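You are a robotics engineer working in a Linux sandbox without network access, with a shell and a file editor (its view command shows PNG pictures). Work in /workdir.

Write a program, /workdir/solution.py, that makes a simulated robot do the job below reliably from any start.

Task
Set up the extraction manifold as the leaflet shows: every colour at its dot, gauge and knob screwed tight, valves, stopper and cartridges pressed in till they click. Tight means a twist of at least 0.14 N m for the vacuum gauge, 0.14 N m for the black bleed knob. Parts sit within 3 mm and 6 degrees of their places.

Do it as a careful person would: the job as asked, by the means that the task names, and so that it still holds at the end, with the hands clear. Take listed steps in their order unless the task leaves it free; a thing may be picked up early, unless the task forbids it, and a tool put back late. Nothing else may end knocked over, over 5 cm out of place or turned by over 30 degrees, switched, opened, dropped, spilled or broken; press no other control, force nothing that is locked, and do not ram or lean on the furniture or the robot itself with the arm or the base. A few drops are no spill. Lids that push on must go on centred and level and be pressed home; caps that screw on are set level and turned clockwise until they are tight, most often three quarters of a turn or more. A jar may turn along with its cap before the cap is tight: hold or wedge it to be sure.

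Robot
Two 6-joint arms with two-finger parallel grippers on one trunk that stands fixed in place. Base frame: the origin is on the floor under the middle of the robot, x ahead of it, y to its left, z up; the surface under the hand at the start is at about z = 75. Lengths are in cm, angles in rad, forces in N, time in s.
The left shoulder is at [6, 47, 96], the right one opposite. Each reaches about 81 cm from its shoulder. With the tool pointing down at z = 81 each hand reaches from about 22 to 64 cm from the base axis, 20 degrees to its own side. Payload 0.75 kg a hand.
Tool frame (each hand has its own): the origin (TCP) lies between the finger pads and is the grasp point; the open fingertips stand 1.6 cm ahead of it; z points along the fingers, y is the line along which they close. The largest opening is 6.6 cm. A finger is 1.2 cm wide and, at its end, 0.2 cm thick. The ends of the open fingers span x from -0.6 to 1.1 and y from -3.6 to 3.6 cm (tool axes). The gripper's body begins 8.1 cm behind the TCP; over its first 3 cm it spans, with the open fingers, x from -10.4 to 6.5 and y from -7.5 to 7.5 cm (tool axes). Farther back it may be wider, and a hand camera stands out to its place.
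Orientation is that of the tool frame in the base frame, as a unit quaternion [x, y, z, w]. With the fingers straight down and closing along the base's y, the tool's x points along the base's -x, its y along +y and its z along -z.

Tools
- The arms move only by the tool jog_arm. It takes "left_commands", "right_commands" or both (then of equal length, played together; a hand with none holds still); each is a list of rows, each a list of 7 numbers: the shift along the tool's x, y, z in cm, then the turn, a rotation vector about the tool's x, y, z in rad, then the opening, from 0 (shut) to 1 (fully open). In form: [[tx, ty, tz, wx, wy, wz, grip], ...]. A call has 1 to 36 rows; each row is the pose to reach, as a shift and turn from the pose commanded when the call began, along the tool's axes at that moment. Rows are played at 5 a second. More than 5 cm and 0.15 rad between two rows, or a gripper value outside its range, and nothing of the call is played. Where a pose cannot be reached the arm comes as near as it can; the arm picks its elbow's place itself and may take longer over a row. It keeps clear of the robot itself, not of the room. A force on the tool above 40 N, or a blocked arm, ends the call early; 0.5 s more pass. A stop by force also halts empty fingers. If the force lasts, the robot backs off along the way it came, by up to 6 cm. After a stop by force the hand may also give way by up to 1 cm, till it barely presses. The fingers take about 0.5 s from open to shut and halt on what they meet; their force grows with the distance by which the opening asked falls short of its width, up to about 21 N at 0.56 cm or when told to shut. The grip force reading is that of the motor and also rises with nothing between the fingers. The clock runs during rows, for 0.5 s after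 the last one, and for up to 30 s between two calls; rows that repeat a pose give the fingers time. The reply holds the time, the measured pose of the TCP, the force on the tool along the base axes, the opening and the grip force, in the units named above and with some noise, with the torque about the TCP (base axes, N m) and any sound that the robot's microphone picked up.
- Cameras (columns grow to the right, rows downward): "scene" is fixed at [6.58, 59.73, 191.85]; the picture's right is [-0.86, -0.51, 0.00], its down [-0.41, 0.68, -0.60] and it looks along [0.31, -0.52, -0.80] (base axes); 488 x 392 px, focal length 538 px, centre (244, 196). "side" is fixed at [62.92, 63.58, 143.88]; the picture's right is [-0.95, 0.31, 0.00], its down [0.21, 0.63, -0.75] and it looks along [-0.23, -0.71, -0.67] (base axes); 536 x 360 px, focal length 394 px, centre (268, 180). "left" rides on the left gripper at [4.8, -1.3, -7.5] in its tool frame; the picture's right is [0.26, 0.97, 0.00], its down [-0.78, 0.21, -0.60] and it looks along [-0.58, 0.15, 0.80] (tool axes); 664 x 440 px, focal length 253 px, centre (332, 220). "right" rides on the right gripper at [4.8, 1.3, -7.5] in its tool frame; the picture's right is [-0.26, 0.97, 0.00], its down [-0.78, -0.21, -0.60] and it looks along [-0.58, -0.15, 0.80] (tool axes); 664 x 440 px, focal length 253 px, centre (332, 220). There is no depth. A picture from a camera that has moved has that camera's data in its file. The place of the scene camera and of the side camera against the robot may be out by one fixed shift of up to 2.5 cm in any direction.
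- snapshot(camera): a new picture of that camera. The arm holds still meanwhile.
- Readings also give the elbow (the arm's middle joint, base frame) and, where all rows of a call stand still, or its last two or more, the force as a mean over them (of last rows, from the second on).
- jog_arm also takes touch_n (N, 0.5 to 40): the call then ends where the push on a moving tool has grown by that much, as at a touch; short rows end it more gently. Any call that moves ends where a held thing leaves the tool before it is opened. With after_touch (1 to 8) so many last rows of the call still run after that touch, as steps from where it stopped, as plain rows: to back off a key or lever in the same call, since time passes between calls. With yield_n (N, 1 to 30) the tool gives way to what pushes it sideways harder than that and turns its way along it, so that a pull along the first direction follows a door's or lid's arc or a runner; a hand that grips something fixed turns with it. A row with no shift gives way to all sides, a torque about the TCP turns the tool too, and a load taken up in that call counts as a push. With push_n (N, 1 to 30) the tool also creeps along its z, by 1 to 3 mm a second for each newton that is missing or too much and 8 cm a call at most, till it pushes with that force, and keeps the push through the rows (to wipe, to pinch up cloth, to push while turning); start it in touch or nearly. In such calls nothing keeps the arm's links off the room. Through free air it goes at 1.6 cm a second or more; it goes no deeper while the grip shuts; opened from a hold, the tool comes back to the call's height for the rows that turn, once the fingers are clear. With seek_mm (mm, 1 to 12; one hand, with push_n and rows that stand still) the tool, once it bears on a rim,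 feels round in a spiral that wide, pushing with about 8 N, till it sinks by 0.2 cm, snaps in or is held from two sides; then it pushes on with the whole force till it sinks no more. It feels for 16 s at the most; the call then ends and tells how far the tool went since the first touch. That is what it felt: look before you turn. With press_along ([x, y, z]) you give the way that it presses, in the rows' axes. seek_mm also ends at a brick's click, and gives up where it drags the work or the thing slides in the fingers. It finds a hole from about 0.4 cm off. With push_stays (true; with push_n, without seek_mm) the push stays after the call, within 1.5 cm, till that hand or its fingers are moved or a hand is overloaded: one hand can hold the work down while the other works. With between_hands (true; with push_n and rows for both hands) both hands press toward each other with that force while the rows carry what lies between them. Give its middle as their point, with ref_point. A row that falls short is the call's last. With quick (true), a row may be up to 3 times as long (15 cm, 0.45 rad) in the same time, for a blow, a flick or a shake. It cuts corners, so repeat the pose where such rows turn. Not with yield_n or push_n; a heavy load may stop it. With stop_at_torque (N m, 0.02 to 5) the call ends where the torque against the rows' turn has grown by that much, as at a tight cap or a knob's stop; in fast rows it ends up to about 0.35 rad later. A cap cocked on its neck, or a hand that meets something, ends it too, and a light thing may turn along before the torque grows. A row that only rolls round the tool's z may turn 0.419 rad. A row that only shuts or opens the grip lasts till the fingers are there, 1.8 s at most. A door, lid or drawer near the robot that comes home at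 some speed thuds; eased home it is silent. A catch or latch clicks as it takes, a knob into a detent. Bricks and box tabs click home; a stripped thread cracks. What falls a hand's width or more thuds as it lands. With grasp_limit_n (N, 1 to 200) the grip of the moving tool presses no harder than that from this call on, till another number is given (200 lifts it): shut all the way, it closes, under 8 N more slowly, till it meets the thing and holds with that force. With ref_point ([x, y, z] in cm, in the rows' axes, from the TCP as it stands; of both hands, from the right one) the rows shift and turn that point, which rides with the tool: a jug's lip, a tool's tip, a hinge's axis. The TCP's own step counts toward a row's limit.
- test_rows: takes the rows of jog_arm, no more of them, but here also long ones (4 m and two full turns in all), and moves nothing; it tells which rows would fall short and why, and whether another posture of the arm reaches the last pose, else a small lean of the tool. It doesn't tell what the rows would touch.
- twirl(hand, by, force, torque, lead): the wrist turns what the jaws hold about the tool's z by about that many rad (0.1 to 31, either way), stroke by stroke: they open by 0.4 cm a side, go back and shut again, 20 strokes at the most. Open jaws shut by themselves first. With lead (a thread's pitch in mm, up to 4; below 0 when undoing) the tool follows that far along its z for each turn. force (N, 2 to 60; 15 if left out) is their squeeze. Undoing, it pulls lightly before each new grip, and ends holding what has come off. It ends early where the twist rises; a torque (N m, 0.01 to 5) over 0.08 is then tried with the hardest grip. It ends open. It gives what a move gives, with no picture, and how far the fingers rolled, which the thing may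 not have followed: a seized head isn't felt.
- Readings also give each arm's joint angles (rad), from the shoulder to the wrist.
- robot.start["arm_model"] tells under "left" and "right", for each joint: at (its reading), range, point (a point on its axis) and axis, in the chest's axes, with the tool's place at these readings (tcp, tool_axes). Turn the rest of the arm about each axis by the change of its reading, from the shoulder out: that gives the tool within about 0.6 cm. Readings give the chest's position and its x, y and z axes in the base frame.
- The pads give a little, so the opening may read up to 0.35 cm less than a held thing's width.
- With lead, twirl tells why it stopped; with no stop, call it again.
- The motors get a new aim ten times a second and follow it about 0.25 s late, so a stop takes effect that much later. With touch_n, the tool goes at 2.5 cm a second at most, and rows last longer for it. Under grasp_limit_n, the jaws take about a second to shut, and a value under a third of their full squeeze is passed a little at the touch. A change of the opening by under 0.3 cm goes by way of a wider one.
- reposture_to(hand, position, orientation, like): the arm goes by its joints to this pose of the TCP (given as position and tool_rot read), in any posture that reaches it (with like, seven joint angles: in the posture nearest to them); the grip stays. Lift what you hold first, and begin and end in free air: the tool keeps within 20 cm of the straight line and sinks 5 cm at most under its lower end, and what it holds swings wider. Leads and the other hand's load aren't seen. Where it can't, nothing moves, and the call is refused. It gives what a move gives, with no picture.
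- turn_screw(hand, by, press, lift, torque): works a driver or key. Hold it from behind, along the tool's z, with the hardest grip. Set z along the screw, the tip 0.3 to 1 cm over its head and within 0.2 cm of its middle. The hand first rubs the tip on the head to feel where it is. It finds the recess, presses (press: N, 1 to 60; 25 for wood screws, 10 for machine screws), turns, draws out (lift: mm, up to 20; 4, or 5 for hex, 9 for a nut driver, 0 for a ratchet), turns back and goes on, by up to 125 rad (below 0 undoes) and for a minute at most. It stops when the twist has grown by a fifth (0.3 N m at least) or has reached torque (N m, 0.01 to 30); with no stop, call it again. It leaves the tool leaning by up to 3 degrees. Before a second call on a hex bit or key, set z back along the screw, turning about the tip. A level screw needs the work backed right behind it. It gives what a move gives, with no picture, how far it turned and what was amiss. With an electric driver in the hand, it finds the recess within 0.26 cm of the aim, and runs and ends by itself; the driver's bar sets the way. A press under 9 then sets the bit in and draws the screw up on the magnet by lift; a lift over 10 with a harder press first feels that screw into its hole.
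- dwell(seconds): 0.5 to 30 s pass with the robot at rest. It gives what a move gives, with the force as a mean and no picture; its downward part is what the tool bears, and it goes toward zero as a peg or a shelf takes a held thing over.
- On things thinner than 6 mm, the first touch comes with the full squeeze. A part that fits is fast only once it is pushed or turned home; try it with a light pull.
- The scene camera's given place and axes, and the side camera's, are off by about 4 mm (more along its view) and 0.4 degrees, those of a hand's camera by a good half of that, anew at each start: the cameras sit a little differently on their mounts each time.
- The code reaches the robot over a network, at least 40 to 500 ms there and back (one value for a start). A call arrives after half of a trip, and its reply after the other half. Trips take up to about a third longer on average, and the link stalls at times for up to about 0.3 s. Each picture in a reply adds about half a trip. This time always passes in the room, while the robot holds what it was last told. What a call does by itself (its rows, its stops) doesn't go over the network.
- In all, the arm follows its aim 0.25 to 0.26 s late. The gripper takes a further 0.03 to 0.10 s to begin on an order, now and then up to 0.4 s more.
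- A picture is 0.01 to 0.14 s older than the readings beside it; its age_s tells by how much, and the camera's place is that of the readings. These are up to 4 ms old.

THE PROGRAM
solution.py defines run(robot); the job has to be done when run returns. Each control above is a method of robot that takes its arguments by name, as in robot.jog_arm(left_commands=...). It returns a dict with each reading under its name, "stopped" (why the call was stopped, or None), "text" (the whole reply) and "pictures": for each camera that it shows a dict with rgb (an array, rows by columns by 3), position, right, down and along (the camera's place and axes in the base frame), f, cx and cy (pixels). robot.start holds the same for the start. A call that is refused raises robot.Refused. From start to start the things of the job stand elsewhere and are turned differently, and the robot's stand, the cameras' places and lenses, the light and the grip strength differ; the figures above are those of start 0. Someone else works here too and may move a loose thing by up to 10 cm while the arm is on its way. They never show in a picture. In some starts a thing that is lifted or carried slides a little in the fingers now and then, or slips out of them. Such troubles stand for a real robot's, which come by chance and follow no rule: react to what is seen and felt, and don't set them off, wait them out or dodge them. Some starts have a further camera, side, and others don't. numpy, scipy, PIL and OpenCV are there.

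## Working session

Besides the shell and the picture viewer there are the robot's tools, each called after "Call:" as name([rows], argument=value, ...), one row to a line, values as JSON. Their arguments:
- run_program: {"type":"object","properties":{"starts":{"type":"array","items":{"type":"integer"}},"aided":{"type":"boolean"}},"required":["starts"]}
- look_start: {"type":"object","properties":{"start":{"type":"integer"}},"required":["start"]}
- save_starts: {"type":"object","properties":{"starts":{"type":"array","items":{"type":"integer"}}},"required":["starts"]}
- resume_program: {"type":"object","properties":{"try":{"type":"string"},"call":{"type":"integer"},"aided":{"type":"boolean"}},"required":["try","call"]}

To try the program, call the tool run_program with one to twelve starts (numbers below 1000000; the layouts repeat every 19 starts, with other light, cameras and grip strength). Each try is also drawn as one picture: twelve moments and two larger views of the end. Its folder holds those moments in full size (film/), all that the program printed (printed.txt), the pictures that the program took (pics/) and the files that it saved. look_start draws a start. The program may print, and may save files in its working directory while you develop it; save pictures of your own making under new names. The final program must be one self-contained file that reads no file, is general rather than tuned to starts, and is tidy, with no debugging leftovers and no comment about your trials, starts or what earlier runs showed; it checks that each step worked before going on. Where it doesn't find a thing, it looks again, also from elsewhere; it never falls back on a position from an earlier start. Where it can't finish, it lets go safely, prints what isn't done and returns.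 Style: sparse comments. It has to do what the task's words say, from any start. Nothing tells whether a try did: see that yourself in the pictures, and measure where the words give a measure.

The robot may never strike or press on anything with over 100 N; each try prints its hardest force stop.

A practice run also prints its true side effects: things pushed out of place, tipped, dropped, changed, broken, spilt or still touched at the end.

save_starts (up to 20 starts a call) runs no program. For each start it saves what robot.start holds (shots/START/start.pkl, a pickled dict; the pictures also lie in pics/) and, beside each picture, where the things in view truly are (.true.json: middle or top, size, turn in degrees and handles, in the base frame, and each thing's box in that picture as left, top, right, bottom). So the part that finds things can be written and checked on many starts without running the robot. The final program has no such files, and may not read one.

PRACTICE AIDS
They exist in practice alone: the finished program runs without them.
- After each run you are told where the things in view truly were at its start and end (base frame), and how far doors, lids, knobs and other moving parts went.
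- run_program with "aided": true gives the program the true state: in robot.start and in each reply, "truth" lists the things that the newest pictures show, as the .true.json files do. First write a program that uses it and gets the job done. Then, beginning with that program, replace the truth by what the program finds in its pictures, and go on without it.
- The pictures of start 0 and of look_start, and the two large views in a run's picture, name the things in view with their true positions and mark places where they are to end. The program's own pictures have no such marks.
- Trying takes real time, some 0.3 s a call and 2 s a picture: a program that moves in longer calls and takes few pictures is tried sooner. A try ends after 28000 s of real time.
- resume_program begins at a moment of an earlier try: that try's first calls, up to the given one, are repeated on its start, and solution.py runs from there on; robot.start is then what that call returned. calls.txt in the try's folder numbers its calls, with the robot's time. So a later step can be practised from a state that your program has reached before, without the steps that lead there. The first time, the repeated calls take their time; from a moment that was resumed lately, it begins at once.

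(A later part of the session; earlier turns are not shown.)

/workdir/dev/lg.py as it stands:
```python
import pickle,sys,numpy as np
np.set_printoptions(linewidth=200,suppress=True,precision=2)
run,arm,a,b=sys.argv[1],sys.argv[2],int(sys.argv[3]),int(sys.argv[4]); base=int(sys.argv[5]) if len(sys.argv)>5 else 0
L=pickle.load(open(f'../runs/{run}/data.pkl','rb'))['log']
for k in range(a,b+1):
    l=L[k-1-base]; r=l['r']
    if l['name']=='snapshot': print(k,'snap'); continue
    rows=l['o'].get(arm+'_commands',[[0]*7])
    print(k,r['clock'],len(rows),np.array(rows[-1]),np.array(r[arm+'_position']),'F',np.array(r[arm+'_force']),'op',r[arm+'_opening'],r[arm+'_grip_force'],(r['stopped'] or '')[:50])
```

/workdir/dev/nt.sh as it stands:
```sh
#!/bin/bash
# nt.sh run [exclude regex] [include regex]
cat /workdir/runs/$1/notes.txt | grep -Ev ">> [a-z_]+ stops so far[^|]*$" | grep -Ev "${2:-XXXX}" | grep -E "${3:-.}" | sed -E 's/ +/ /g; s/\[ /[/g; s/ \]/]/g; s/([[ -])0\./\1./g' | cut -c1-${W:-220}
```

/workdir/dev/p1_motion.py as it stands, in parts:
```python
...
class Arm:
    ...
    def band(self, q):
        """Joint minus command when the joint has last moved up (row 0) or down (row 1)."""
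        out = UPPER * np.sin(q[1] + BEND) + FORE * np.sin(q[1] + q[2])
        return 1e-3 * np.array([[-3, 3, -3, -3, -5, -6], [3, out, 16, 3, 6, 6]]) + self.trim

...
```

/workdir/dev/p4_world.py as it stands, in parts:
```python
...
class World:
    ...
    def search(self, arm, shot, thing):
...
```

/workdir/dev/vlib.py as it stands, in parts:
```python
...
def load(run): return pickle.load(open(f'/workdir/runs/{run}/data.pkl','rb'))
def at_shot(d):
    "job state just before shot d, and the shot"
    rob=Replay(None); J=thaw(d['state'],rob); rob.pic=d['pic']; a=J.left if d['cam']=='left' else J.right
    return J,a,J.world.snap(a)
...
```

Call:
run_program(starts=[116,124,125,126,127], aided=false)

```text
start 116: the program ran to its end; ended at 1083 s after 737 calls; force stops 0; side effects: none; picture: runs/028_start116/film.png
truly, at the start (base frame, cm): glass vacuum chamber middle [41.7, -18.2, 80.5], turned -111.0 degrees; white tube rack middle [66.6, -23.7, 79.3], turned -91.0 degrees; manifold lid middle [63.0, 1.2, 76.7], turned -95.0 degrees; red banded collection tube middle [60.8, 18.5, 79.8], turned -90.0 degrees; yellow banded collection tube middle [49.4, 18.5, 79.8], turned -90.0 degrees; green banded collection tube middle [64.6, 18.5, 79.8], turned -90.0 degrees; blue banded collection tube middle [53.2, 18.5, 79.8], turned -90.0 degrees; purple banded collection tube middle [57.0, 18.5, 79.8], turned -90.0 degrees; red flow valve middle [51.8, -43.0, 77.4], turned -90.0 degrees; red banded sorbent cartridge middle [65.1, -50.5, 78.8], turned -90.0 degrees; yellow flow valve middle [63.2, -43.0, 77.4], turned -90.0 degrees; yellow banded sorbent cartridge middle [57.5, -50.5, 78.8], turned -90.0 degrees; green flow valve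 middle [48.0, -43.0, 77.4], turned -90.0 degrees; green banded sorbent cartridge middle [53.7, -50.5, 78.8], turned -90.0 degrees; blue flow valve middle [67.0, -43.0, 77.4], turned -90.0 degrees; blue banded sorbent cartridge middle [61.3, -50.5, 78.8], turned -90.0 degrees
truly, at the end (base frame, cm): glass vacuum chamber middle [27.0, -2.1, 80.5], turned -88.0 degrees; white tube rack middle [27.1, -1.6, 80.3], turned -88.0 degrees; manifold lid middle [26.9, -1.8, 87.0], turned -88.0 degrees; red banded collection tube middle [26.7, 6.3, 80.8], turned -149.0 degrees; yellow banded collection tube middle [26.9, 3.4, 80.8], turned -121.0 degrees; green banded collection tube middle [27.0, 0.0, 80.8], turned -130.0 degrees; blue banded collection tube middle [27.1, -3.2, 80.8], turned -127.0 degrees; purple banded collection tube middle [27.2, -6.5, 80.8], turned -129.0 degrees; red flow valve middle [26.7, 6.2, 89.6], turned -26.0 degrees; red banded sorbent cartridge middle [26.7, 6.2, 93.9], turned -18.0 degrees; yellow flow valve middle [26.8, 3.0, 89.6], turned -27.0 degrees; yellow banded sorbent cartridge middle [26.8, 3.0, 93.8], turned -19.0 degrees; green flow valve middle [26.9, -0.2, 89.6], turned -32.0 degrees; green banded sorbent cartridge middle [26.9, -0.2, 93.9], turned -20.0 degrees; blue flow valve middle [27.0, -3.4, 89.6], turned -30.0 degrees; blue banded sorbent cartridge middle [27.0, -3.4, 93.8], turned -21.0 degrees
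setting the rack in: the rack has moved

start 124: the program ran to its end; ended at 997 s after 713 calls; force stops 0; side effects: none; picture: runs/028_start124/film.png
truly, at the start (base frame, cm): glass vacuum chamber middle [38.2, -8.6, 80.5], turned 29.0 degrees; white tube rack middle [42.7, -31.2, 79.3], turned -168.0 degrees; manifold lid middle [64.3, 2.7, 76.7], turned -86.0 degrees; red banded collection tube middle [60.8, 18.5, 79.8], turned -90.0 degrees; yellow banded collection tube middle [49.4, 18.5, 79.8], turned -90.0 degrees; green banded collection tube middle [64.6, 18.5, 79.8], turned -90.0 degrees; blue banded collection tube middle [53.2, 18.5, 79.8], turned -90.0 degrees; purple banded collection tube middle [57.0, 18.5, 79.8], turned -90.0 degrees; red flow valve middle [51.8, -43.0, 77.4], turned -90.0 degrees; red banded sorbent cartridge middle [65.1, -50.5, 78.8], turned -90.0 degrees; yellow flow valve middle [63.2, -43.0, 77.4], turned -90.0 degrees; yellow banded sorbent cartridge middle [57.5, -50.5, 78.8], turned -90.0 degrees; green flow valve middle [48.0, -43.0, 77.4], turned -90.0 degrees; green banded sorbent cartridge middle [53.7, -50.5, 78.8], turned -90.0 degrees; blue flow valve middle [67.0, -43.0, 77.4], turned -90.0 degrees; blue banded sorbent cartridge middle [61.3, -50.5, 78.8], turned -90.0 degrees
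truly, at the end (base frame, cm): glass vacuum chamber middle [26.4, -1.9, 80.5], turned 91.0 degrees; white tube rack middle [26.6, -2.3, 80.3], turned 91.0 degrees; manifold lid middle [26.4, -2.3, 87.0], turned 91.0 degrees; red banded collection tube middle [26.9, -10.2, 80.8], turned -144.0 degrees; yellow banded collection tube middle [26.6, -7.1, 80.8], turned -126.0 degrees; green banded collection tube middle [26.7, -3.9, 80.8], turned -133.0 degrees; blue banded collection tube middle [26.4, -0.8, 80.8], turned -132.0 degrees; purple banded collection tube middle [26.5, 2.4, 80.8], turned -127.0 degrees; red flow valve middle [26.5, -10.3, 89.6], turned -36.0 degrees; red banded sorbent cartridge middle [26.5, -10.3, 93.8], turned -26.0 degrees; yellow flow valve middle [26.5, -7.1, 89.6], turned -33.0 degrees; yellow banded sorbent cartridge middle [26.5, -7.1, 93.8], turned -24.0 degrees; green flow valve middle [26.4, -3.9, 89.6], turned -32.0 degrees; green banded sorbent cartridge middle [26.4, -3.9, 93.8], turned -22.0 degrees; blue flow valve middle [26.3, -0.7, 89.6], turned -29.0 degrees; blue banded sorbent cartridge middle [26.3, -0.7, 93.8], turned -20.0 degrees
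pressing the red valve in: the red valve leans

start 125: the program ran to its end; ended at 1543 s after 883 calls; force stops 0; side effects: none; picture: runs/028_start125/film.png
truly, at the start (base frame, cm): glass vacuum chamber middle [34.2, -9.6, 80.5], turned -82.0 degrees; white tube rack middle [56.0, -14.6, 79.3], turned -71.0 degrees; manifold lid middle [64.8, 12.9, 76.7], turned -89.0 degrees; red banded collection tube middle [60.8, 28.5, 79.8], turned -90.0 degrees; yellow banded collection tube middle [49.4, 28.5, 79.8], turned -90.0 degrees; green banded collection tube middle [64.6, 28.5, 79.8], turned -90.0 degrees; blue banded collection tube middle [53.2, 28.5, 79.8], turned -90.0 degrees; purple banded collection tube middle [57.0, 28.5, 79.8], turned -90.0 degrees; red flow valve middle [51.8, -33.0, 77.4], turned -90.0 degrees; red banded sorbent cartridge middle [65.1, -40.5, 78.8], turned -90.0 degrees; yellow flow valve middle [63.2, -33.0, 77.4], turned -90.0 degrees; yellow banded sorbent cartridge middle [57.5, -40.5, 78.8], turned -90.0 degrees; green flow valve middle [48.0, -33.0, 77.4], turned -90.0 degrees; green banded sorbent cartridge middle [53.7, -40.5, 78.8], turned -90.0 degrees; blue flow valve middle [67.0, -33.0, 77.4], turned -90.0 degrees; blue banded sorbent cartridge middle [61.3, -40.5, 78.8], turned -90.0 degrees
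truly, at the end (base frame, cm): glass vacuum chamber middle [24.9, -2.5, 80.5], turned -90.0 degrees; white tube rack middle [24.9, -2.3, 80.3], turned -90.0 degrees; manifold lid middle [24.8, -2.1, 87.0], turned -90.0 degrees; red banded collection tube middle [24.8, 5.7, 80.8], turned -158.0 degrees; yellow banded collection tube middle [24.8, 2.6, 80.8], turned -138.0 degrees; green banded collection tube middle [25.0, -0.8, 80.8], turned -144.0 degrees; blue banded collection tube middle [24.9, -4.0, 80.8], turned -142.0 degrees; purple banded collection tube middle [24.9, -6.9, 80.8], turned -144.0 degrees; red flow valve middle [24.8, 5.9, 89.6], turned -33.0 degrees; red banded sorbent cartridge middle [24.8, 5.9, 93.8], turned -26.0 degrees; yellow flow valve middle [24.8, 2.7, 89.6], turned -34.0 degrees; yellow banded sorbent cartridge middle [24.8, 2.7, 93.8], turned -31.0 degrees; green flow valve middle [24.8, -0.5, 89.6], turned -39.0 degrees; green banded sorbent cartridge middle [24.8, -0.5, 93.8], turned -32.0 degrees; blue flow valve middle [24.8, -3.7, 89.6], turned -32.0 degrees; blue banded sorbent cartridge middle [24.8, -3.7, 93.8], turned -40.0 degrees
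pressing the red valve in: the red valve has not clicked
pressing the red valve in: the red valve leans
pressing the yellow valve in: the yellow valve leans
pressing the yellow valve in: the yellow valve leans
pressing the yellow valve in: the yellow valve leans
pressing the yellow valve in: the yellow valve leans
pressing the yellow valve in: the yellow valve leans
NOT DONE pressing the yellow valve in
pressing the blue valve in: the blue valve leans
pressing the blue valve in: the blue valve leans
pressing the blue valve in: the blue valve leans
pressing the blue valve in: the blue valve leans
pressing the blue valve in: the blue valve leans
NOT DONE pressing the blue valve in

start 126: the program ran to its end; ended at 965 s after 682 calls; force stops 0; side effects: none; picture: runs/028_start126/film.png
truly, at the start (base frame, cm): glass vacuum chamber middle [43.1, -8.8, 80.5], turned -130.0 degrees; white tube rack middle [65.6, -14.9, 79.3], turned -86.0 degrees; manifold lid middle [65.0, 11.0, 76.7], turned -90.0 degrees; red banded collection tube middle [60.8, 28.5, 79.8], turned -90.0 degrees; yellow banded collection tube middle [49.4, 28.5, 79.8], turned -90.0 degrees; green banded collection tube middle [64.6, 28.5, 79.8], turned -90.0 degrees; blue banded collection tube middle [53.2, 28.5, 79.8], turned -90.0 degrees; purple banded collection tube middle [57.0, 28.5, 79.8], turned -90.0 degrees; red flow valve middle [51.8, -33.0, 77.4], turned -90.0 degrees; red banded sorbent cartridge middle [65.1, -40.5, 78.8], turned -90.0 degrees; yellow flow valve middle [63.2, -33.0, 77.4], turned -90.0 degrees; yellow banded sorbent cartridge middle [57.5, -40.5, 78.8], turned -90.0 degrees; green flow valve middle [48.0, -33.0, 77.4], turned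 -90.0 degrees; green banded sorbent cartridge middle [53.7, -40.5, 78.8], turned -90.0 degrees; blue flow valve middle [67.0, -33.0, 77.4], turned -90.0 degrees; blue banded sorbent cartridge middle [61.3, -40.5, 78.8], turned -90.0 degrees
truly, at the end (base frame, cm): glass vacuum chamber middle [25.8, -2.3, 80.5], turned -95.0 degrees; white tube rack middle [25.8, -1.9, 80.3], turned -94.0 degrees; manifold lid middle [25.8, -2.0, 87.0], turned -95.0 degrees; red banded collection tube middle [26.2, 5.9, 80.8], turned -157.0 degrees; yellow banded collection tube middle [26.2, 2.9, 80.8], turned -144.0 degrees; green banded collection tube middle [26.0, -0.4, 80.8], turned -139.0 degrees; blue banded collection tube middle [25.6, -3.5, 80.8], turned -149.0 degrees; purple banded collection tube middle [25.4, -6.7, 80.8], turned -139.0 degrees; red flow valve middle [26.4, 6.0, 89.6], turned -38.0 degrees; red banded sorbent cartridge middle [26.4, 6.0, 93.9], turned -29.0 degrees; yellow flow valve middle [26.2, 2.8, 89.6], turned -36.0 degrees; yellow banded sorbent cartridge middle [26.2, 2.8, 93.9], turned -30.0 degrees; green flow valve middle [25.9, -0.4, 89.6], turned -41.0 degrees; green banded sorbent cartridge middle [25.9, -0.4, 93.8], turned -32.0 degrees; blue flow valve middle [25.6, -3.5, 89.6], turned -37.0 degrees; blue banded sorbent cartridge middle [25.7, -3.5, 93.9], turned -32.0 degrees

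start 127: the program ran to its end; ended at 990 s after 663 calls; force stops 0; side effects: none; picture: runs/028_start127/film.png
truly, at the start (base frame, cm): glass vacuum chamber middle [31.7, -22.2, 80.5], turned -89.0 degrees; white tube rack middle [54.9, -14.0, 79.3], turned -92.0 degrees; manifold lid middle [64.3, 12.4, 76.7], turned -96.0 degrees; red banded collection tube middle [60.8, 28.5, 79.8], turned -90.0 degrees; yellow banded collection tube middle [49.4, 28.5, 79.8], turned -90.0 degrees; green banded collection tube middle [64.6, 28.5, 79.8], turned -90.0 degrees; blue banded collection tube middle [53.2, 28.5, 79.8], turned -90.0 degrees; purple banded collection tube middle [57.0, 28.5, 79.8], turned -90.0 degrees; red flow valve middle [51.8, -33.0, 77.4], turned -90.0 degrees; red banded sorbent cartridge middle [65.1, -40.5, 78.8], turned -90.0 degrees; yellow flow valve middle [63.2, -33.0, 77.4], turned -90.0 degrees; yellow banded sorbent cartridge middle [57.5, -40.5, 78.8], turned -90.0 degrees; green flow valve middle [48.0, -33.0, 77.4], turned -90.0 degrees; green banded sorbent cartridge middle [53.7, -40.5, 78.8], turned -90.0 degrees; blue flow valve middle [67.0, -33.0, 77.4], turned -90.0 degrees; blue banded sorbent cartridge middle [61.3, -40.5, 78.8], turned -90.0 degrees
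truly, at the end (base frame, cm): glass vacuum chamber middle [26.3, -2.2, 80.5], turned -90.0 degrees; white tube rack middle [26.4, -1.9, 80.3], turned -90.0 degrees; manifold lid middle [26.2, -1.9, 87.0], turned -90.0 degrees; red banded collection tube middle [26.5, 6.1, 80.8], turned -152.0 degrees; yellow banded collection tube middle [26.4, 2.9, 80.8], turned -138.0 degrees; green banded collection tube middle [26.5, -0.4, 80.8], turned -138.0 degrees; blue banded collection tube middle [26.4, -3.4, 80.8], turned -137.0 degrees; purple banded collection tube middle [26.5, -6.7, 80.8], turned -139.0 degrees; red flow valve middle [26.2, 6.1, 89.6], turned -38.0 degrees; red banded sorbent cartridge middle [26.2, 6.1, 93.8], turned -39.0 degrees; yellow flow valve middle [26.2, 2.9, 89.6], turned -35.0 degrees; yellow banded sorbent cartridge middle [26.2, 2.9, 93.8], turned -34.0 degrees; green flow valve middle [26.2, -0.3, 89.6], turned -41.0 degrees; green banded sorbent cartridge middle [26.2, -0.3, 93.8], turned -46.0 degrees; blue flow valve middle [26.2, -3.5, 89.6], turned -38.0 degrees; blue banded sorbent cartridge middle [26.2, -3.4, 93.8], turned -36.0 degrees
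```

```bash
cd /workdir/dev; ./nt.sh 028_start125 "look " | awk '/pressing the red valve/{f=1} f' | head -130
```

```text
422/113 ## 11 pressing the red valve in
422/113 pick red valve .6 .07 .3 1.22
425/114 locate red valve .93 24 [5.7 -.01 .8] [. .]
427/115 locate red valve .96 49 [5.7 -.01 .81] [. -.]
428/115 at [-.27 . -.36]
429/115 close 1.62 1.55 22.6
431/116 in hand 1 .78 34 [. .15 -.18 .03 .02 -.]
433/117 in hand 0 .73 27 [-.02 -.08 -.02 . . .]
435/118 in hand 0 .68 25 [.01 -.01 -. . . -.]
436/118 miss [-.02 .26 .37] [.01 -. -.]
438/119 in hand 0 .74 27 [-.03 -.01 -.01 . -. -.]
440/120 in hand 0 .75 28 [.06 .01 .04 . -. -.]
441/120 miss [.04 .03 .01] [-. . -.]
442/120 entered [-.04 -.16 -.24]
446/120 no click [-.38 -1.09 -1.37]
448/121 in hand 1 .18 7 [-.21 . -.03 . .07 .]
449/121 entered [-.2 -.69 -1.34]
453/121 no click [-.19 -.7 -1.37]
455/122 in hand 0 .29 10 [-.09 -.11 -.06 -. . .]
456/122 entered [-.27 -.8 -1.31]
460/122 no click [-.26 -.82 -1.35]
462/123 in hand 1 .38 13 [-.23 -.2 -.2 -.01 -.11 .]
463/123 entered [-.22 -.79 -1.37]
467/123 no click [-.23 -.84 -1.36]
469/124 in hand 1 .41 14 [-.12 -.18 -.25 -.01 -.07 .]
470/124 straightened [-.2 -.42 -1.32]
471/124 straightened [-.09 .11 -1.34]
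475/125 locate red valve .79 35 [-8.03 .04 2.96] [-.03 .05]
475/125 inspect [-.08 .14 .21]
475/125 TROUBLE pressing the red valve in the red valve has not clicked 
476/125 pick red valve 1.1 .14 1.22 1.22
479/126 locate red valve .7 18 [-8.01 .04 2.96] [-.03 .05]
481/127 locate red valve .8 34 [-8.03 .04 2.96] [-.03 .05]
482/127 at [-.17 -.29 -.61]
484/128 locate red valve .78 32 [-8.02 .04 2.96] [-.03 .05]
485/128 at [-.05 -.13 -.18]
486/128 close 1.62 1.48 23.0
487/129 in hand 0 .63 21 [.01 -.06 .01 -. -. .]
488/129 entered [.03 -.13 -.54]
489/129 >> jog_arm heard: snap
489/129 clicked [-.06 -.27 -.84]
491/129 straightened [-.05 -.27 -.89]
492/129 straightened [-.07 -.12 -.86]
496/130 locate red valve .72 32 [-7.94 -.04 2.58] [.07 -.03]
496/130 inspect [.21 -.1 -.17]
496/130 TROUBLE pressing the red valve in the red valve leans 
497/130 pick red valve 1.1 .14 1.23 1.22
500/131 locate red valve .66 17 [-7.94 -.04 2.58] [.08 -.04]
502/132 locate red valve .68 31 [-7.95 -.02 2.58] [.08 -.04]
503/132 at [-.03 -.28 -.55]
505/133 locate red valve .71 32 [-7.95 -.02 2.59] [.08 -.04]
506/133 at [-.31 -.15 -.01]
507/133 close 1.62 1.48 23.0
508/134 in hand 0 .6 21 [-.09 .05 -.02 . -. -.]
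509/134 straightened [-.15 -.06 -.83]
510/134 straightened [-.15 -.14 -.84]
514/135 locate red valve .89 40 [-8.01 .01 2.67] [.03 -.02]
514/135 inspect [.06 -.04 -.08]
514/135 == checkpoint 514 pressing the red valve in t=967.4
514/135 ## 12 pressing the yellow valve in
514/135 pick yellow valve 1.1 .14 .24 1.21
517/136 locate yellow valve .91 29 [-5.69 -. .8] [-. .]
519/137 locate yellow valve .92 51 [-5.7 . .81] [. -.]
520/137 at [-.05 -.13 -.33]
521/137 close 1.62 1.48 23.2
523/138 in hand 0 .81 40 [-.25 .11 -.11 . . -.]
525/139 in hand 0 .55 19 [.24 -.02 .09 . -.01 -.]
527/140 in hand 1 .65 27 [-.03 -.04 .32 .01 . -.]
528/140 miss [-.12 -.1 .16] [-.01 -. .]
529/140 entered [-.02 -.02 -.33]
531/140 >> jog_arm heard: snap
531/140 clicked [-. -.07 -.92]
536/141 locate yellow valve .64 29 [-4.76 -. 2.59] [.06 .01]
536/141 inspect [.17 .01 -.16]
536/141 TROUBLE pressing the yellow valve in the yellow valve leans 
536/141 pick yellow valve .0 .0 1.21 1.21
539/142 locate yellow valve .65 17 [-4.73 -.01 2.59] [.07 .]
541/143 locate yellow valve .73 32 [-4.75 -.02 2.59] [.06 .01]
542/143 at [-.11 -.27 -.44]
544/144 locate yellow valve .71 30 [-4.74 -.02 2.6] [.07 .01]
545/144 at [-.1 -.02 -.26]
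546/144 close 1.62 1.46 23.6
547/145 in hand 0 .44 17 [-.06 .07 -.02 . . -.]
551/146 locate yellow valve .69 29 [-4.76 -.01 2.56] [.04 -.03]
551/146 inspect [.11 -.08 -.19]
551/146 TROUBLE pressing the yellow valve in the yellow valve leans 
552/146 pick yellow valve .0 .0 1.21 1.21
555/147 locate yellow valve .62 13 [-4.74 -.03 2.56] [.04 -.03]
557/148 locate yellow valve .71 30 [-4.76 -.01 2.56] [.04 -.03]
558/148 at [-.02 -.21 -.41]
559/148 close 1.62 1.29 23.3
560/149 in hand 0 .52 18 [-.06 -.05 -.05 -. . .]
564/150 locate yellow valve .7 29 [-4.76 -.01 2.59] [.04 .]
564/150 inspect [.13 -. -.16]
564/150 TROUBLE pressing the yellow valve in the yellow valve leans 
565/150 pick yellow valve .0 .0 1.21 1.21
568/151 locate yellow valve .53 14 [-4.73 -.04 2.59] [.05 .]
570/152 locate yellow valve .69 29 [-4.75 -.02 2.59] [.05 .01]
571/152 at [-.08 -.39 -.34]
573/153 locate yellow valve .73 30 [-4.76 -.04 2.59] [.05 .01]
574/153 at [.05 .09 -.21]
575/153 close 1.62 1.46 22.6
576/154 in hand 0 .52 19 [-.02 .02 -.02 . . .]
580/155 locate yellow valve .73 30 [-4.75 -.01 2.6] [.05 -.]
580/155 inspect [.15 -.01 -.15]
580/155 TROUBLE pressing the yellow valve in the yellow valve leans 
581/155 pick yellow valve .0 .0 1.21 1.21
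584/156 locate yellow valve .6 15 [-4.75 -.01 2.6] [.05 -.]
586/157 locate yellow valve .69 30 [-4.76 -.02 2.61] [.05 .]
587/157 at [-.05 -.15 -.2]
588/157 close 1.62 1.46 22.7
589/158 in hand 0 .63 24 [-.02 .01 -.02 . -. .]
593/159 locate yellow valve .74 30 [-4.76 -.01 2.58] [.05 -.]
593/159 inspect [.14 -.02 -.17]
593/159 TROUBLE pressing the yellow valve in the yellow valve leans 
593/159 == checkpoint 593 pressing the yellow valve in t=1083.5
593/159 ## 13 pressing the green valve in
593/159 pick green valve .0 .0 .33 1.18
596/160 locate green valve .84 19 [9.5 -.01 .8] [. -.]
598/161 locate green valve .96 40 [9.51 -. .8] [. .]
599/161 at [-.01 -.29 -.05]
600/161 close 1.62 1.46 23.3
602/162 in hand 0 .79 31 [-.03 .01 -.01 -. -. -.]
604/163 in hand 0 .82 28 [-.04 . . -. -.01 -.]
606/164 in hand 0 .79 27 [.1 -.02 .04 -. -. .]
607/164 miss [.05 -.07 .29] [. -. -.]
608/164 entered [-. -.09 -.28]
610/164 >> jog_arm heard: snap
610/164 clicked [-.02 -.06 -.85]
615/165 locate green valve .87 34 [-1.6 .01 2.69] [.01 -.]
```

```bash
cd /workdir/dev; cat t21.py; python t21.py 028_start125 "[119,120,123,124,140,145]" "yellow valve" 2>&1 | tail -3; cat mos.py
```

```text
from vlib import *
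import sys
D=load(sys.argv[1])['shots']; ims=[]
for i in eval(sys.argv[2]):
    J,a,shot=at_shot(D[i]); W=J.world; p=W.parts[sys.argv[3]]
    T=a.pose@a.hold if a.load is p else W.where(p)
    ims.append(wire(shot,a.camera(shot.T),placed(p.body,T),D[i]['pic'],at(T,[0,0,1.5]),4,(500,440),0.55))
mosaic(ims,'/workdir/tmp/m.png',3)
import pickle,sys,numpy as np
from PIL import Image,ImageDraw
def mosaic(ims,out,cols=3,labels=None,scale=1):
    w=max(i.shape[1] for i in ims); h=max(i.shape[0] for i in ims)
    w=int(w*scale);h=int(h*scale)
    M=Image.new('RGB',(w*cols,h*((len(ims)+cols-1)//cols)))
    for j,i in enumerate(ims):
        im=Image.fromarray(np.ascontiguousarray(i))
        if scale!=1: im=im.resize((int(im.width*scale),int(im.height*scale)),Image.LANCZOS)
        if labels: ImageDraw.Draw(im).text((3,3),str(labels[j]),fill=(255,0,0))
        M.paste(im,(w*(j%cols),h*(j//cols)))
    M.save(out)
if __name__=='__main__':
    D=pickle.load(open(sys.argv[1],'rb'))['shots']; idx=eval(sys.argv[2])
    mosaic([D[i]['pic']['rgb'] for i in idx],'/workdir/tmp/m.png',int(sys.argv[3]) if len(sys.argv)>3 else 3,[f"{i} {D[i]['tag']}" for i in idx],float(sys.argv[4]) if len(sys.argv)>4 else 1)
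```

View /workdir/tmp/m.png

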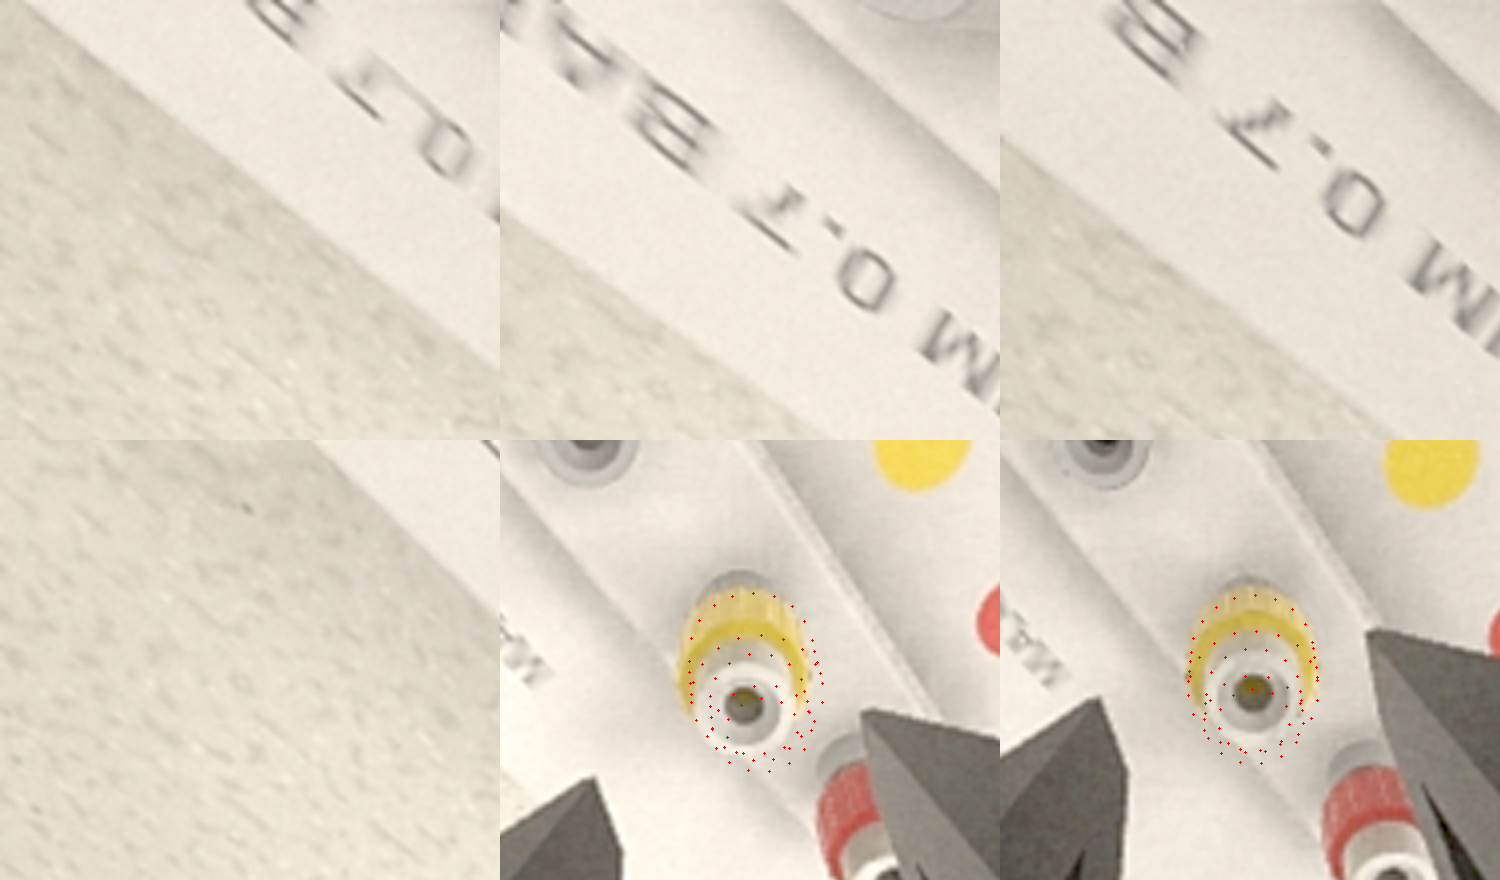

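```bash
cd /workdir/dev; python t21.py 028_start125 "[119,120,121,123,124,129]" "red valve" 2>&1 | tail -3; python lg.py 028_start125 right 440 450; cat vlib.py
```

```text
440 snap
441 867.6 1 [-0.53  0.01  0.53  0.   -0.01 -0.    0.  ] [25.28  5.56 90.97] F [ -4.3 -12.1   1.5] op 1.46 22.8 
442 869.0 2 [ 0.21  0.01 -1.6  -0.   -0.03 -0.01  0.  ] [25.19  5.36 90.71] F [ 8.5 25.3  1.4] op 1.46 22.7 
443 870.6 3 [ 1.04  0.19  3.55 -0.    0.07 -0.    0.  ] [25.07  5.03 90.33] F [ 5.  13.9 16.7] op 1.46 22.5 
444 872.4 3 [ 0.5   0.06  0.91 -0.    0.02 -0.    0.  ] [24.96  4.82 90.06] F [ 2.1  6.1 13.9] op 1.46 23.0 
445 874.0 3 [ 0.54  0.07  0.91 -0.    0.03 -0.    0.  ] [24.89  4.5  89.61] F [ 3.4  8.9 18.1] op 1.26 23.0 
446 875.6 3 [ 0.35  0.05  0.69 -0.    0.02 -0.    0.  ] [24.89  4.47 89.58] F [ 7.4 15.6 24.5] op 1.26 23.2 
447 876.8 1 [-0.66 -0.1  -3.08  0.   -0.07  0.    0.  ] [24.89  4.44 89.55] F [ 4.3 14.2  7.9] op 1.26 22.9 
448 snap
449 879.4 4 [-1.39 -0.03  0.07  0.01 -0.03 -0.01  0.  ] [25.06  4.87 89.62] F [-11.  -32.2   4.4] op 1.26 22.6 
450 881.0 3 [ 1.06  0.16  1.83 -0.    0.05 -0.    0.  ] [25.05  4.87 89.62] F [ 3.3  7.4 22.3] op 1.26 22.5 
import os
for f in ('p1_motion.py','p2_vision.py','p3_models.py','p4_world.py','p5_room.py','p6_job.py','dbg.py'): exec(compile(open('/workdir/dev/'+f).read(),f,'exec'))
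import pickle,json
from mos import mosaic
np.set_printoptions(linewidth=200,suppress=True,precision=2)
def darkmask(shot,pic):
    g=cv2.GaussianBlur(pic['rgb'].astype(np.float32),(0,0),1)
    return g
def overlay(shot,C,solids,pic,s=3,crop=None,fit=None):
    im=cv2.resize(pic['rgb'],None,fx=s,fy=s,interpolation=cv2.INTER_CUBIC)
    im=(255*(im/255.)**0.75).astype(np.uint8)
    o=fit.outline if fit is not None else Outline(shot,C,solids,0.02)
    uv=shot.pixels(C,o.points)
    for k,p in enumerate((uv+0.5)*s-0.5):
        col=(0,255,0) if fit is None or fit.good[k]>0.5 else (255,0,0)
        cv2.circle(im,(int(round(p[0])),int(round(p[1]))),1,col,-1)
    if crop:
        c=((uv.min(0)+uv.max(0))/2*s).astype(int) if len(uv) else np.array([0,0])
        x=int(np.clip(c[0]-crop[0]//2,0,im.shape[1]-crop[0]));y=int(np.clip(c[1]-crop[1]//2,0,im.shape[0]-crop[1]))
        im=im[y:y+crop[1],x:x+crop[0]]
    return im

class Replay:
    def __init__(s,start): s.start=start
    def snapshot(s,camera): return {'pictures':{camera:s.pic}}
def setup(k):
    rob=Replay(pickle.load(open(f'/workdir/shots/{k%19}/start.pkl','rb'))); L=Link(rob); arms=[Arm(L,'left'),Arm(L,'right')]
    return rob,L,{a.name:a for a in arms},World(L,arms)
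def wire(shot,C,solids,pic,centre,s=3,size=(900,600),gamma=0.9):
    im=cv2.resize(pic['rgb'],None,fx=s,fy=s,interpolation=cv2.INTER_CUBIC); im=(255*(im/255.)**gamma).astype(np.uint8)
    for x in solids:
        p,_=x.edges(C[:3,3],shot.f*0.8)
        for u in (shot.pixels(C,p[(p-C[:3,3])@C[:3,2]>1])+0.5)*s-0.5:
            if abs(u).max()<1e4: cv2.circle(im,(int(round(u[0])),int(round(u[1]))),1,(255,0,0),-1)
    c=(shot.pixels(C,np.array(centre))*s).astype(int)
    x=int(np.clip(c[0]-size[0]//2,0,im.shape[1]-size[0]));y=int(np.clip(c[1]-size[1]//2,0,im.shape[0]-size[1]))
    return im[y:y+size[1],x:x+size[0]]
Link.call=_call
Link.picture=lambda s,c: s.robot.pic
def load(run): return pickle.load(open(f'/workdir/runs/{run}/data.pkl','rb'))
def at_shot(d):
    "job state just before shot d, and the shot"
    rob=Replay(None); J=thaw(d['state'],rob); rob.pic=d['pic']; a=J.left if d['cam']=='left' else J.right
    return J,a,J.world.snap(a)
def fake(k):
    "job with true layout k"
    from lay import layout
    rob=Replay(pickle.load(open(f'/workdir/shots/{k%19}/start.pkl','rb'))); J=Job(rob); W=J.world; o=layout(k%19); f=o['off']
    tr={'chamber':o['chamber']-np.r_[0.4*flat(o['chamber'][2])[:2],0],'rack':o.get('rack'),'lid':o.get('lid'),'tube holder':[57,28.5+f,0],'valve holder':[57.5,-33+f,0],'cartridge holder':[57.5,-40.5+f,0],'stand':[49.5,20.5+f,0]}
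    for th in W.things: W.put(th,frame([*tr[th.name][:2],75],rot_z(tr[th.name][2])),.1,.01)
    for th,kind,cols in ((W.tubes,'tube','ybprg'),(W.valves,'valve','grspyb'),(W.cartridges,'cartridge','pgybr')):
        for x,c in zip(th.slots,cols):
            p=Part('stopper') if c=='s' else Part(kind,[n for n in COLOURS if n[0]==c][0]); p.rest(th,frame([x,0,th.seat])); W.parts[p.name]=p
    for n,x in (('knob',-3.2),('gauge',3.5)): p=Part(n); p.rest(W.stand,frame([x,0,.5])); W.parts[n]=p
    return J
def note(*a): pass
```

View /workdir/tmp/m.png

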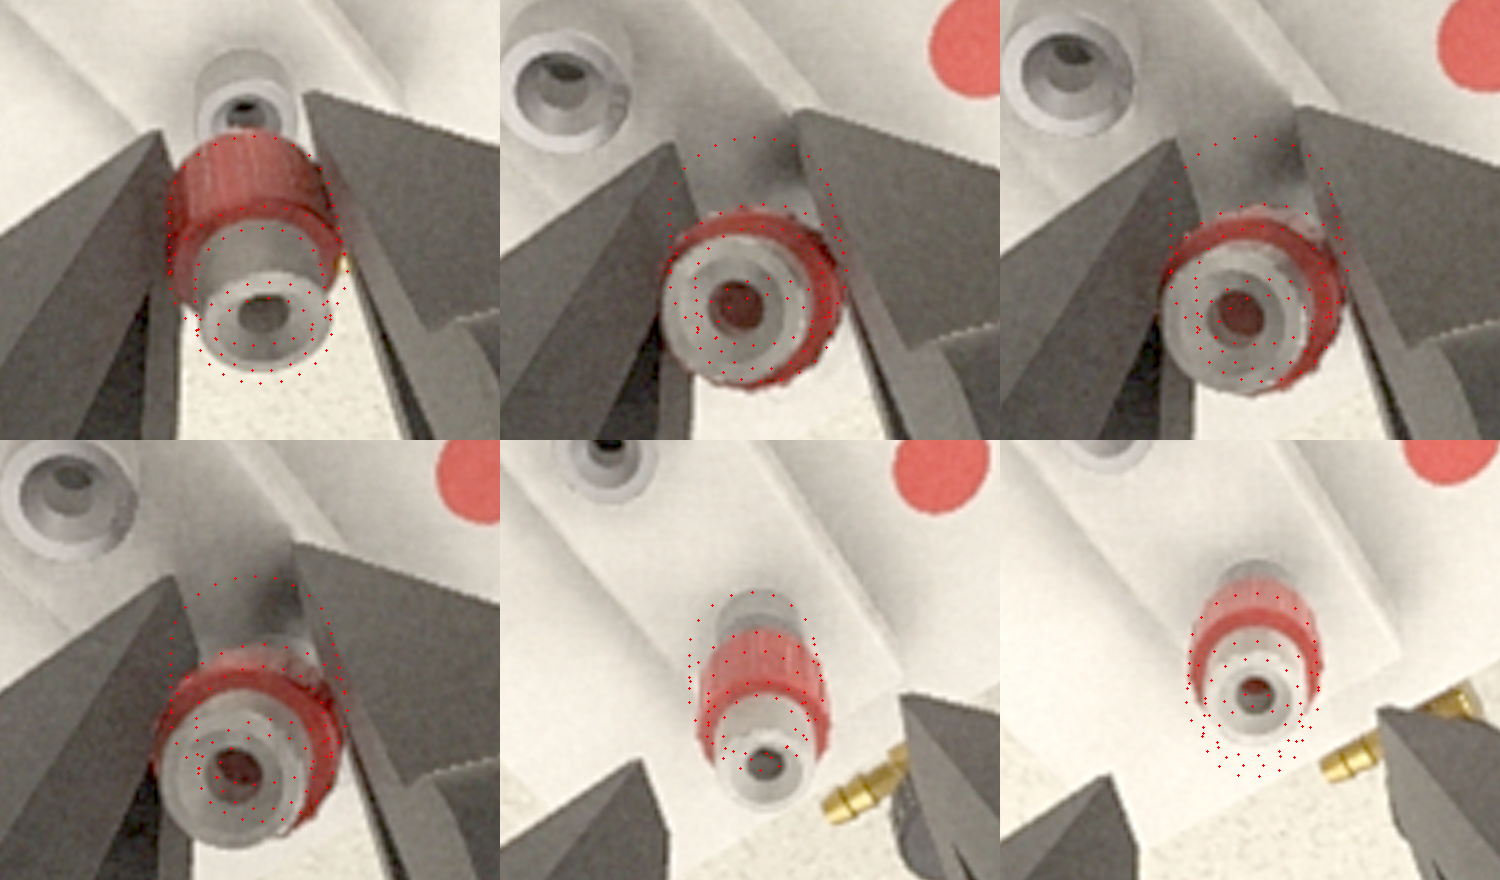

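```bash
cd /workdir/runs; python - <<'P'
import glob,re,collections,numpy as np
np.set_printoptions(linewidth=200,suppress=True,precision=2)
def vec(l): return np.array([float(x) for x in re.search(r'\[([^\]]*)\]',l).group(1).split()])
for d in sorted(glob.glob('027_*')+glob.glob('028_*')):
    kind=None;E=[];C=[];I=collections.defaultdict(list);N=[];g=0
    for l in open(d+'/notes.txt'):
        m=re.search(r'## \d+ (.*)',l)
        if m: kind=next((k for k in 'valve stopper cartridge'.split() if k in m.group(1)),None)
        if not kind: continue
        if ' close ' in l: g=l.split()[-1]
        if ' entered ' in l: e=vec(l); n0=int(l.split('/')[0])
        if ' clicked ' in l: E.append(e); C.append(vec(l)); N.append(int(l.split('/')[0])-n0)
        if ' inspect ' in l: I[kind[0]].append(vec(l))
    C=np.array(C);E=np.array(E)
    print(d[-3:],g,'ent',E.mean(0),'clk',C.mean(0),'max',np.abs(C).max(0)[:2],'n',''.join(map(str,N)),'| insp v',np.abs(np.array(I['v'])).max(0),np.array(I['v']).mean(0)[2].round(2),'c',np.abs(np.array(I['c'])).max(0))
P
```

```text
106 32.7 ent [ 0.02  0.07 -0.27] clk [ 0.    0.02 -0.7 ] max [0.06 0.14] n 32232111021 | insp v [0.05 0.03 0.06] -0.04 c [0.08 0.06 0.09]
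107 33.0 ent [ 0.06  0.05 -0.31] clk [ 0.03  0.01 -0.77] max [0.11 0.13] n 23133113111 | insp v [0.08 0.06 0.09] -0.05 c [0.02 0.04 0.1 ]
109 24.0 ent [ 0.02  0.03 -0.27] clk [ 0.01 -0.01 -0.71] max [0.07 0.08] n 11322210111 | insp v [0.02 0.03 0.07] -0.05 c [0.06 0.05 0.08]
111 33.4 ent [ 0.03  0.02 -0.22] clk [-0.   -0.04 -0.69] max [0.11 0.12] n 31221121111 | insp v [0.09 0.04 0.11] -0.05 c [0.08 0.04 0.14]
113 30.8 ent [ 0.04  0.05 -0.23] clk [-0.   -0.02 -0.67] max [0.1  0.05] n 11222221111 | insp v [0.03 0.03 0.04] -0.02 c [0.09 0.03 0.07]
115 24.9 ent [ 0.04  0.03 -0.26] clk [ 0.03 -0.04 -0.74] max [0.08 0.13] n 12322211121 | insp v [0.04 0.03 0.09] -0.04 c [0.07 0.04 0.06]
116 32.8 ent [ 0.04  0.02 -0.35] clk [ 0.02 -0.03 -0.76] max [0.08 0.14] n 22232111111 | insp v [0.06 0.03 0.08] -0.05 c [0.11 0.06 0.11]
118 32.8 ent [ 0.01  0.   -0.27] clk [-0.01 -0.04 -0.72] max [0.07 0.2 ] n 12322222111 | insp v [0.09 0.05 0.08] -0.06 c [0.1  0.04 0.06]
119 28.6 ent [ 0.05 -0.01 -0.36] clk [ 0.   -0.07 -0.79] max [0.2  0.42] n 02212311112 | insp v [0.01 0.02 0.08] -0.04 c [0.18 0.1  0.07]
120 33.1 ent [ 0.03  0.08 -0.2 ] clk [ 0.01  0.01 -0.71] max [0.18 0.11] n 12332111211 | insp v [0.06 0.03 0.12] -0.06 c [0.1  0.08 0.08]
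121 33.2 ent [ 0.03  0.04 -0.22] clk [ 0.   -0.02 -0.74] max [0.13 0.27] n 12232121111 | insp v [0.01 0.02 0.04] 0.0 c [0.12 0.05 0.15]
123 22.3 ent [ 0.04  0.07 -0.23] clk [ 0.05 -0.   -0.73] max [0.22 0.11] n 12332111111 | insp v [0.04 0.04 0.05] 0.0 c [0.04 0.05 0.09]
116 33.0 ent [ 0.05  0.04 -0.34] clk [ 0.   -0.02 -0.74] max [0.06 0.11] n 11232110111 | insp v [0.04 0.01 0.09] -0.04 c [0.08 0.05 0.09]
124 32.7 ent [ 0.01  0.05 -0.25] clk [-0.03 -0.   -0.69] max [0.09 0.07] n 12222111111 | insp v [0.09 0.09 0.09] -0.07 c [0.07 0.04 0.1 ]Traceback (most recent call last):
  File "<stdin>", line 12, in <module>
  File "<stdin>", line 3, in vec
AttributeError: 'NoneType' object has no attribute 'group'
```

```bash
cd /workdir/dev; cat t19.py; python - <<'P'
from vlib import *
np.set_printoptions(precision=1)
D=load('028_start125')
for i in (115,116,117,118,119,120):
    J,a,shot=at_shot(D['shots'][i]); q=a.joints
    print(D['shots'][i]['n'],'lag',(q-a.command)*1e3,'band',a.band(q)[0]*1e3,a.band(q)[1]*1e3,'way',a.way,'trim',a.trim.ravel()*1e3)
q0=None
for n in range(432,448):
    r=D['log'][n-1]['r']
    if r:
        q=np.delete(r['right_joint angles'],2)*a.signs
        if q0 is not None: print(n,(q-q0)*1e3,q.round(2))
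        q0=q
P
```

```text
from vlib import *
import sys
D=load(sys.argv[1])['shots']
for i in range(int(sys.argv[3]),int(sys.argv[4])):
    J=thaw(D[i]['state'],Replay(None)); a=getattr(J,sys.argv[2])
    f=lambda v: np.round(1000*v).astype(int)
    print(i,D[i]['n'],'q-c',f(a.joints-a.command),'band',f(a.band(a.joints)[0]),f(a.band(a.joints)[1]),'way',a.way.astype(int),'lost',a.lost.astype(int))
431 lag [-7.4 51.5  2.7 -2.9  3.3 -3.8] band [ -0.7  -1.5   3.9  -5.4 -10.6  -6.6] [ 1.  41.1 28.   1.  -0.3  4.9] way [ 1. -1. -1.  1.  1.  1.] trim [ 2.3 -4.5  6.9 -2.4 -5.6 -0.6 -2.  -6.6 12.  -2.  -6.3 -1.1]
433 lag [ -0.6  -3.8  36.2  -2.5 -12.4   2.6] band [ -0.7  -2.2   3.9  -5.4 -11.2  -6.6] [ 1.  48.2 28.   1.  -0.3  4.9] way [ 1.  1. -1.  1.  1. -1.] trim [ 2.3 -5.2  6.9 -2.4 -6.2 -0.6 -2.  -6.6 12.  -2.  -6.3 -1.1]
435 lag [  1.4  -5.8  35.5  -3.3 -15.3   2.6] band [ -0.7  -2.2   6.9  -5.4 -11.2  -6.6] [ 1.  48.1 28.   1.  -3.3  4.9] way [ 1.  1.  1. -1. -1. -1.] trim [ 2.3 -5.2  9.9 -2.4 -6.2 -0.6 -2.  -6.6 12.  -2.  -9.3 -1.1]
438 lag [  3.8  34.9  57.1  -4.8 -28.4   0.6] band [ -0.7  -2.2   6.9  -5.4 -14.2  -6.6] [ 1.  48.  28.   1.  -6.   4.9] way [-1. -1. -1.  1.  1. -1.] trim [  2.3  -5.2   9.9  -2.4  -9.2  -0.6  -2.   -6.6  12.   -2.  -12.   -1.1]
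440 lag [  3.   -7.   32.5  -3.6 -19.1   0.6] band [ -0.7  -3.6   6.9  -5.4 -14.2  -6.6] [ 1.  48.1 28.   1.  -6.   4.9] way [-1.  1.  1.  1. -1. -1.] trim [  2.3  -6.6   9.9  -2.4  -9.2  -0.6  -2.   -6.6  12.   -2.  -12.   -1.1]
448 lag [  0.    7.1  12.8  -2.1 -14.5   1.2] band [ -0.7  -3.1   9.   -5.4 -14.2  -6.6] [ 1.  47.7 28.   1.  -6.   4.9] way [-1. -1.  1.  1. -1. -1.] trim [  2.3  -6.1  12.   -2.4  -9.2  -0.6  -2.   -6.6  12.   -2.  -12.   -1.1]
434 [   2.   -2.  115.   -5. -104.    0.] [ 1.2  0.8  0.9 -0.1  1.4 -0. ]
436 [  0.   2.   0.   7. -30.   0.] [ 1.2  0.8  0.9 -0.   1.4 -0. ]
437 [ -2. -16. -36.   0.  63.  -2.] [ 1.2  0.7  0.9 -0.   1.5 -0. ]
439 [ -2.  11.  31.   3. -32.   0.] [ 1.2  0.8  0.9 -0.   1.4 -0. ]
441 [  0.  21. -14.   0.  -7.   0.] [ 1.2  0.8  0.9 -0.   1.4 -0. ]
442 [  0. -14.  37.   4. -28.  -5.] [ 1.2  0.8  0.9 -0.   1.4 -0. ]
443 [ -2.  -9.  26.   2. -10.  -2.] [ 1.2  0.8  0.9 -0.   1.4 -0. ]
444 [  0.  -5.  21.   1. -10.   0.] [ 1.2  0.7  1.  -0.   1.4 -0. ]
445 [-1.  2. 12.  2.  1.  0.] [ 1.2  0.7  1.  -0.   1.4 -0. ]
446 [ 0. -2.  4.  0. -3.  0.] [ 1.2  0.7  1.  -0.   1.4 -0. ]
447 [ 0.  0.  0.  2. -2.  0.] [ 1.2  0.7  1.  -0.   1.4 -0. ]
```

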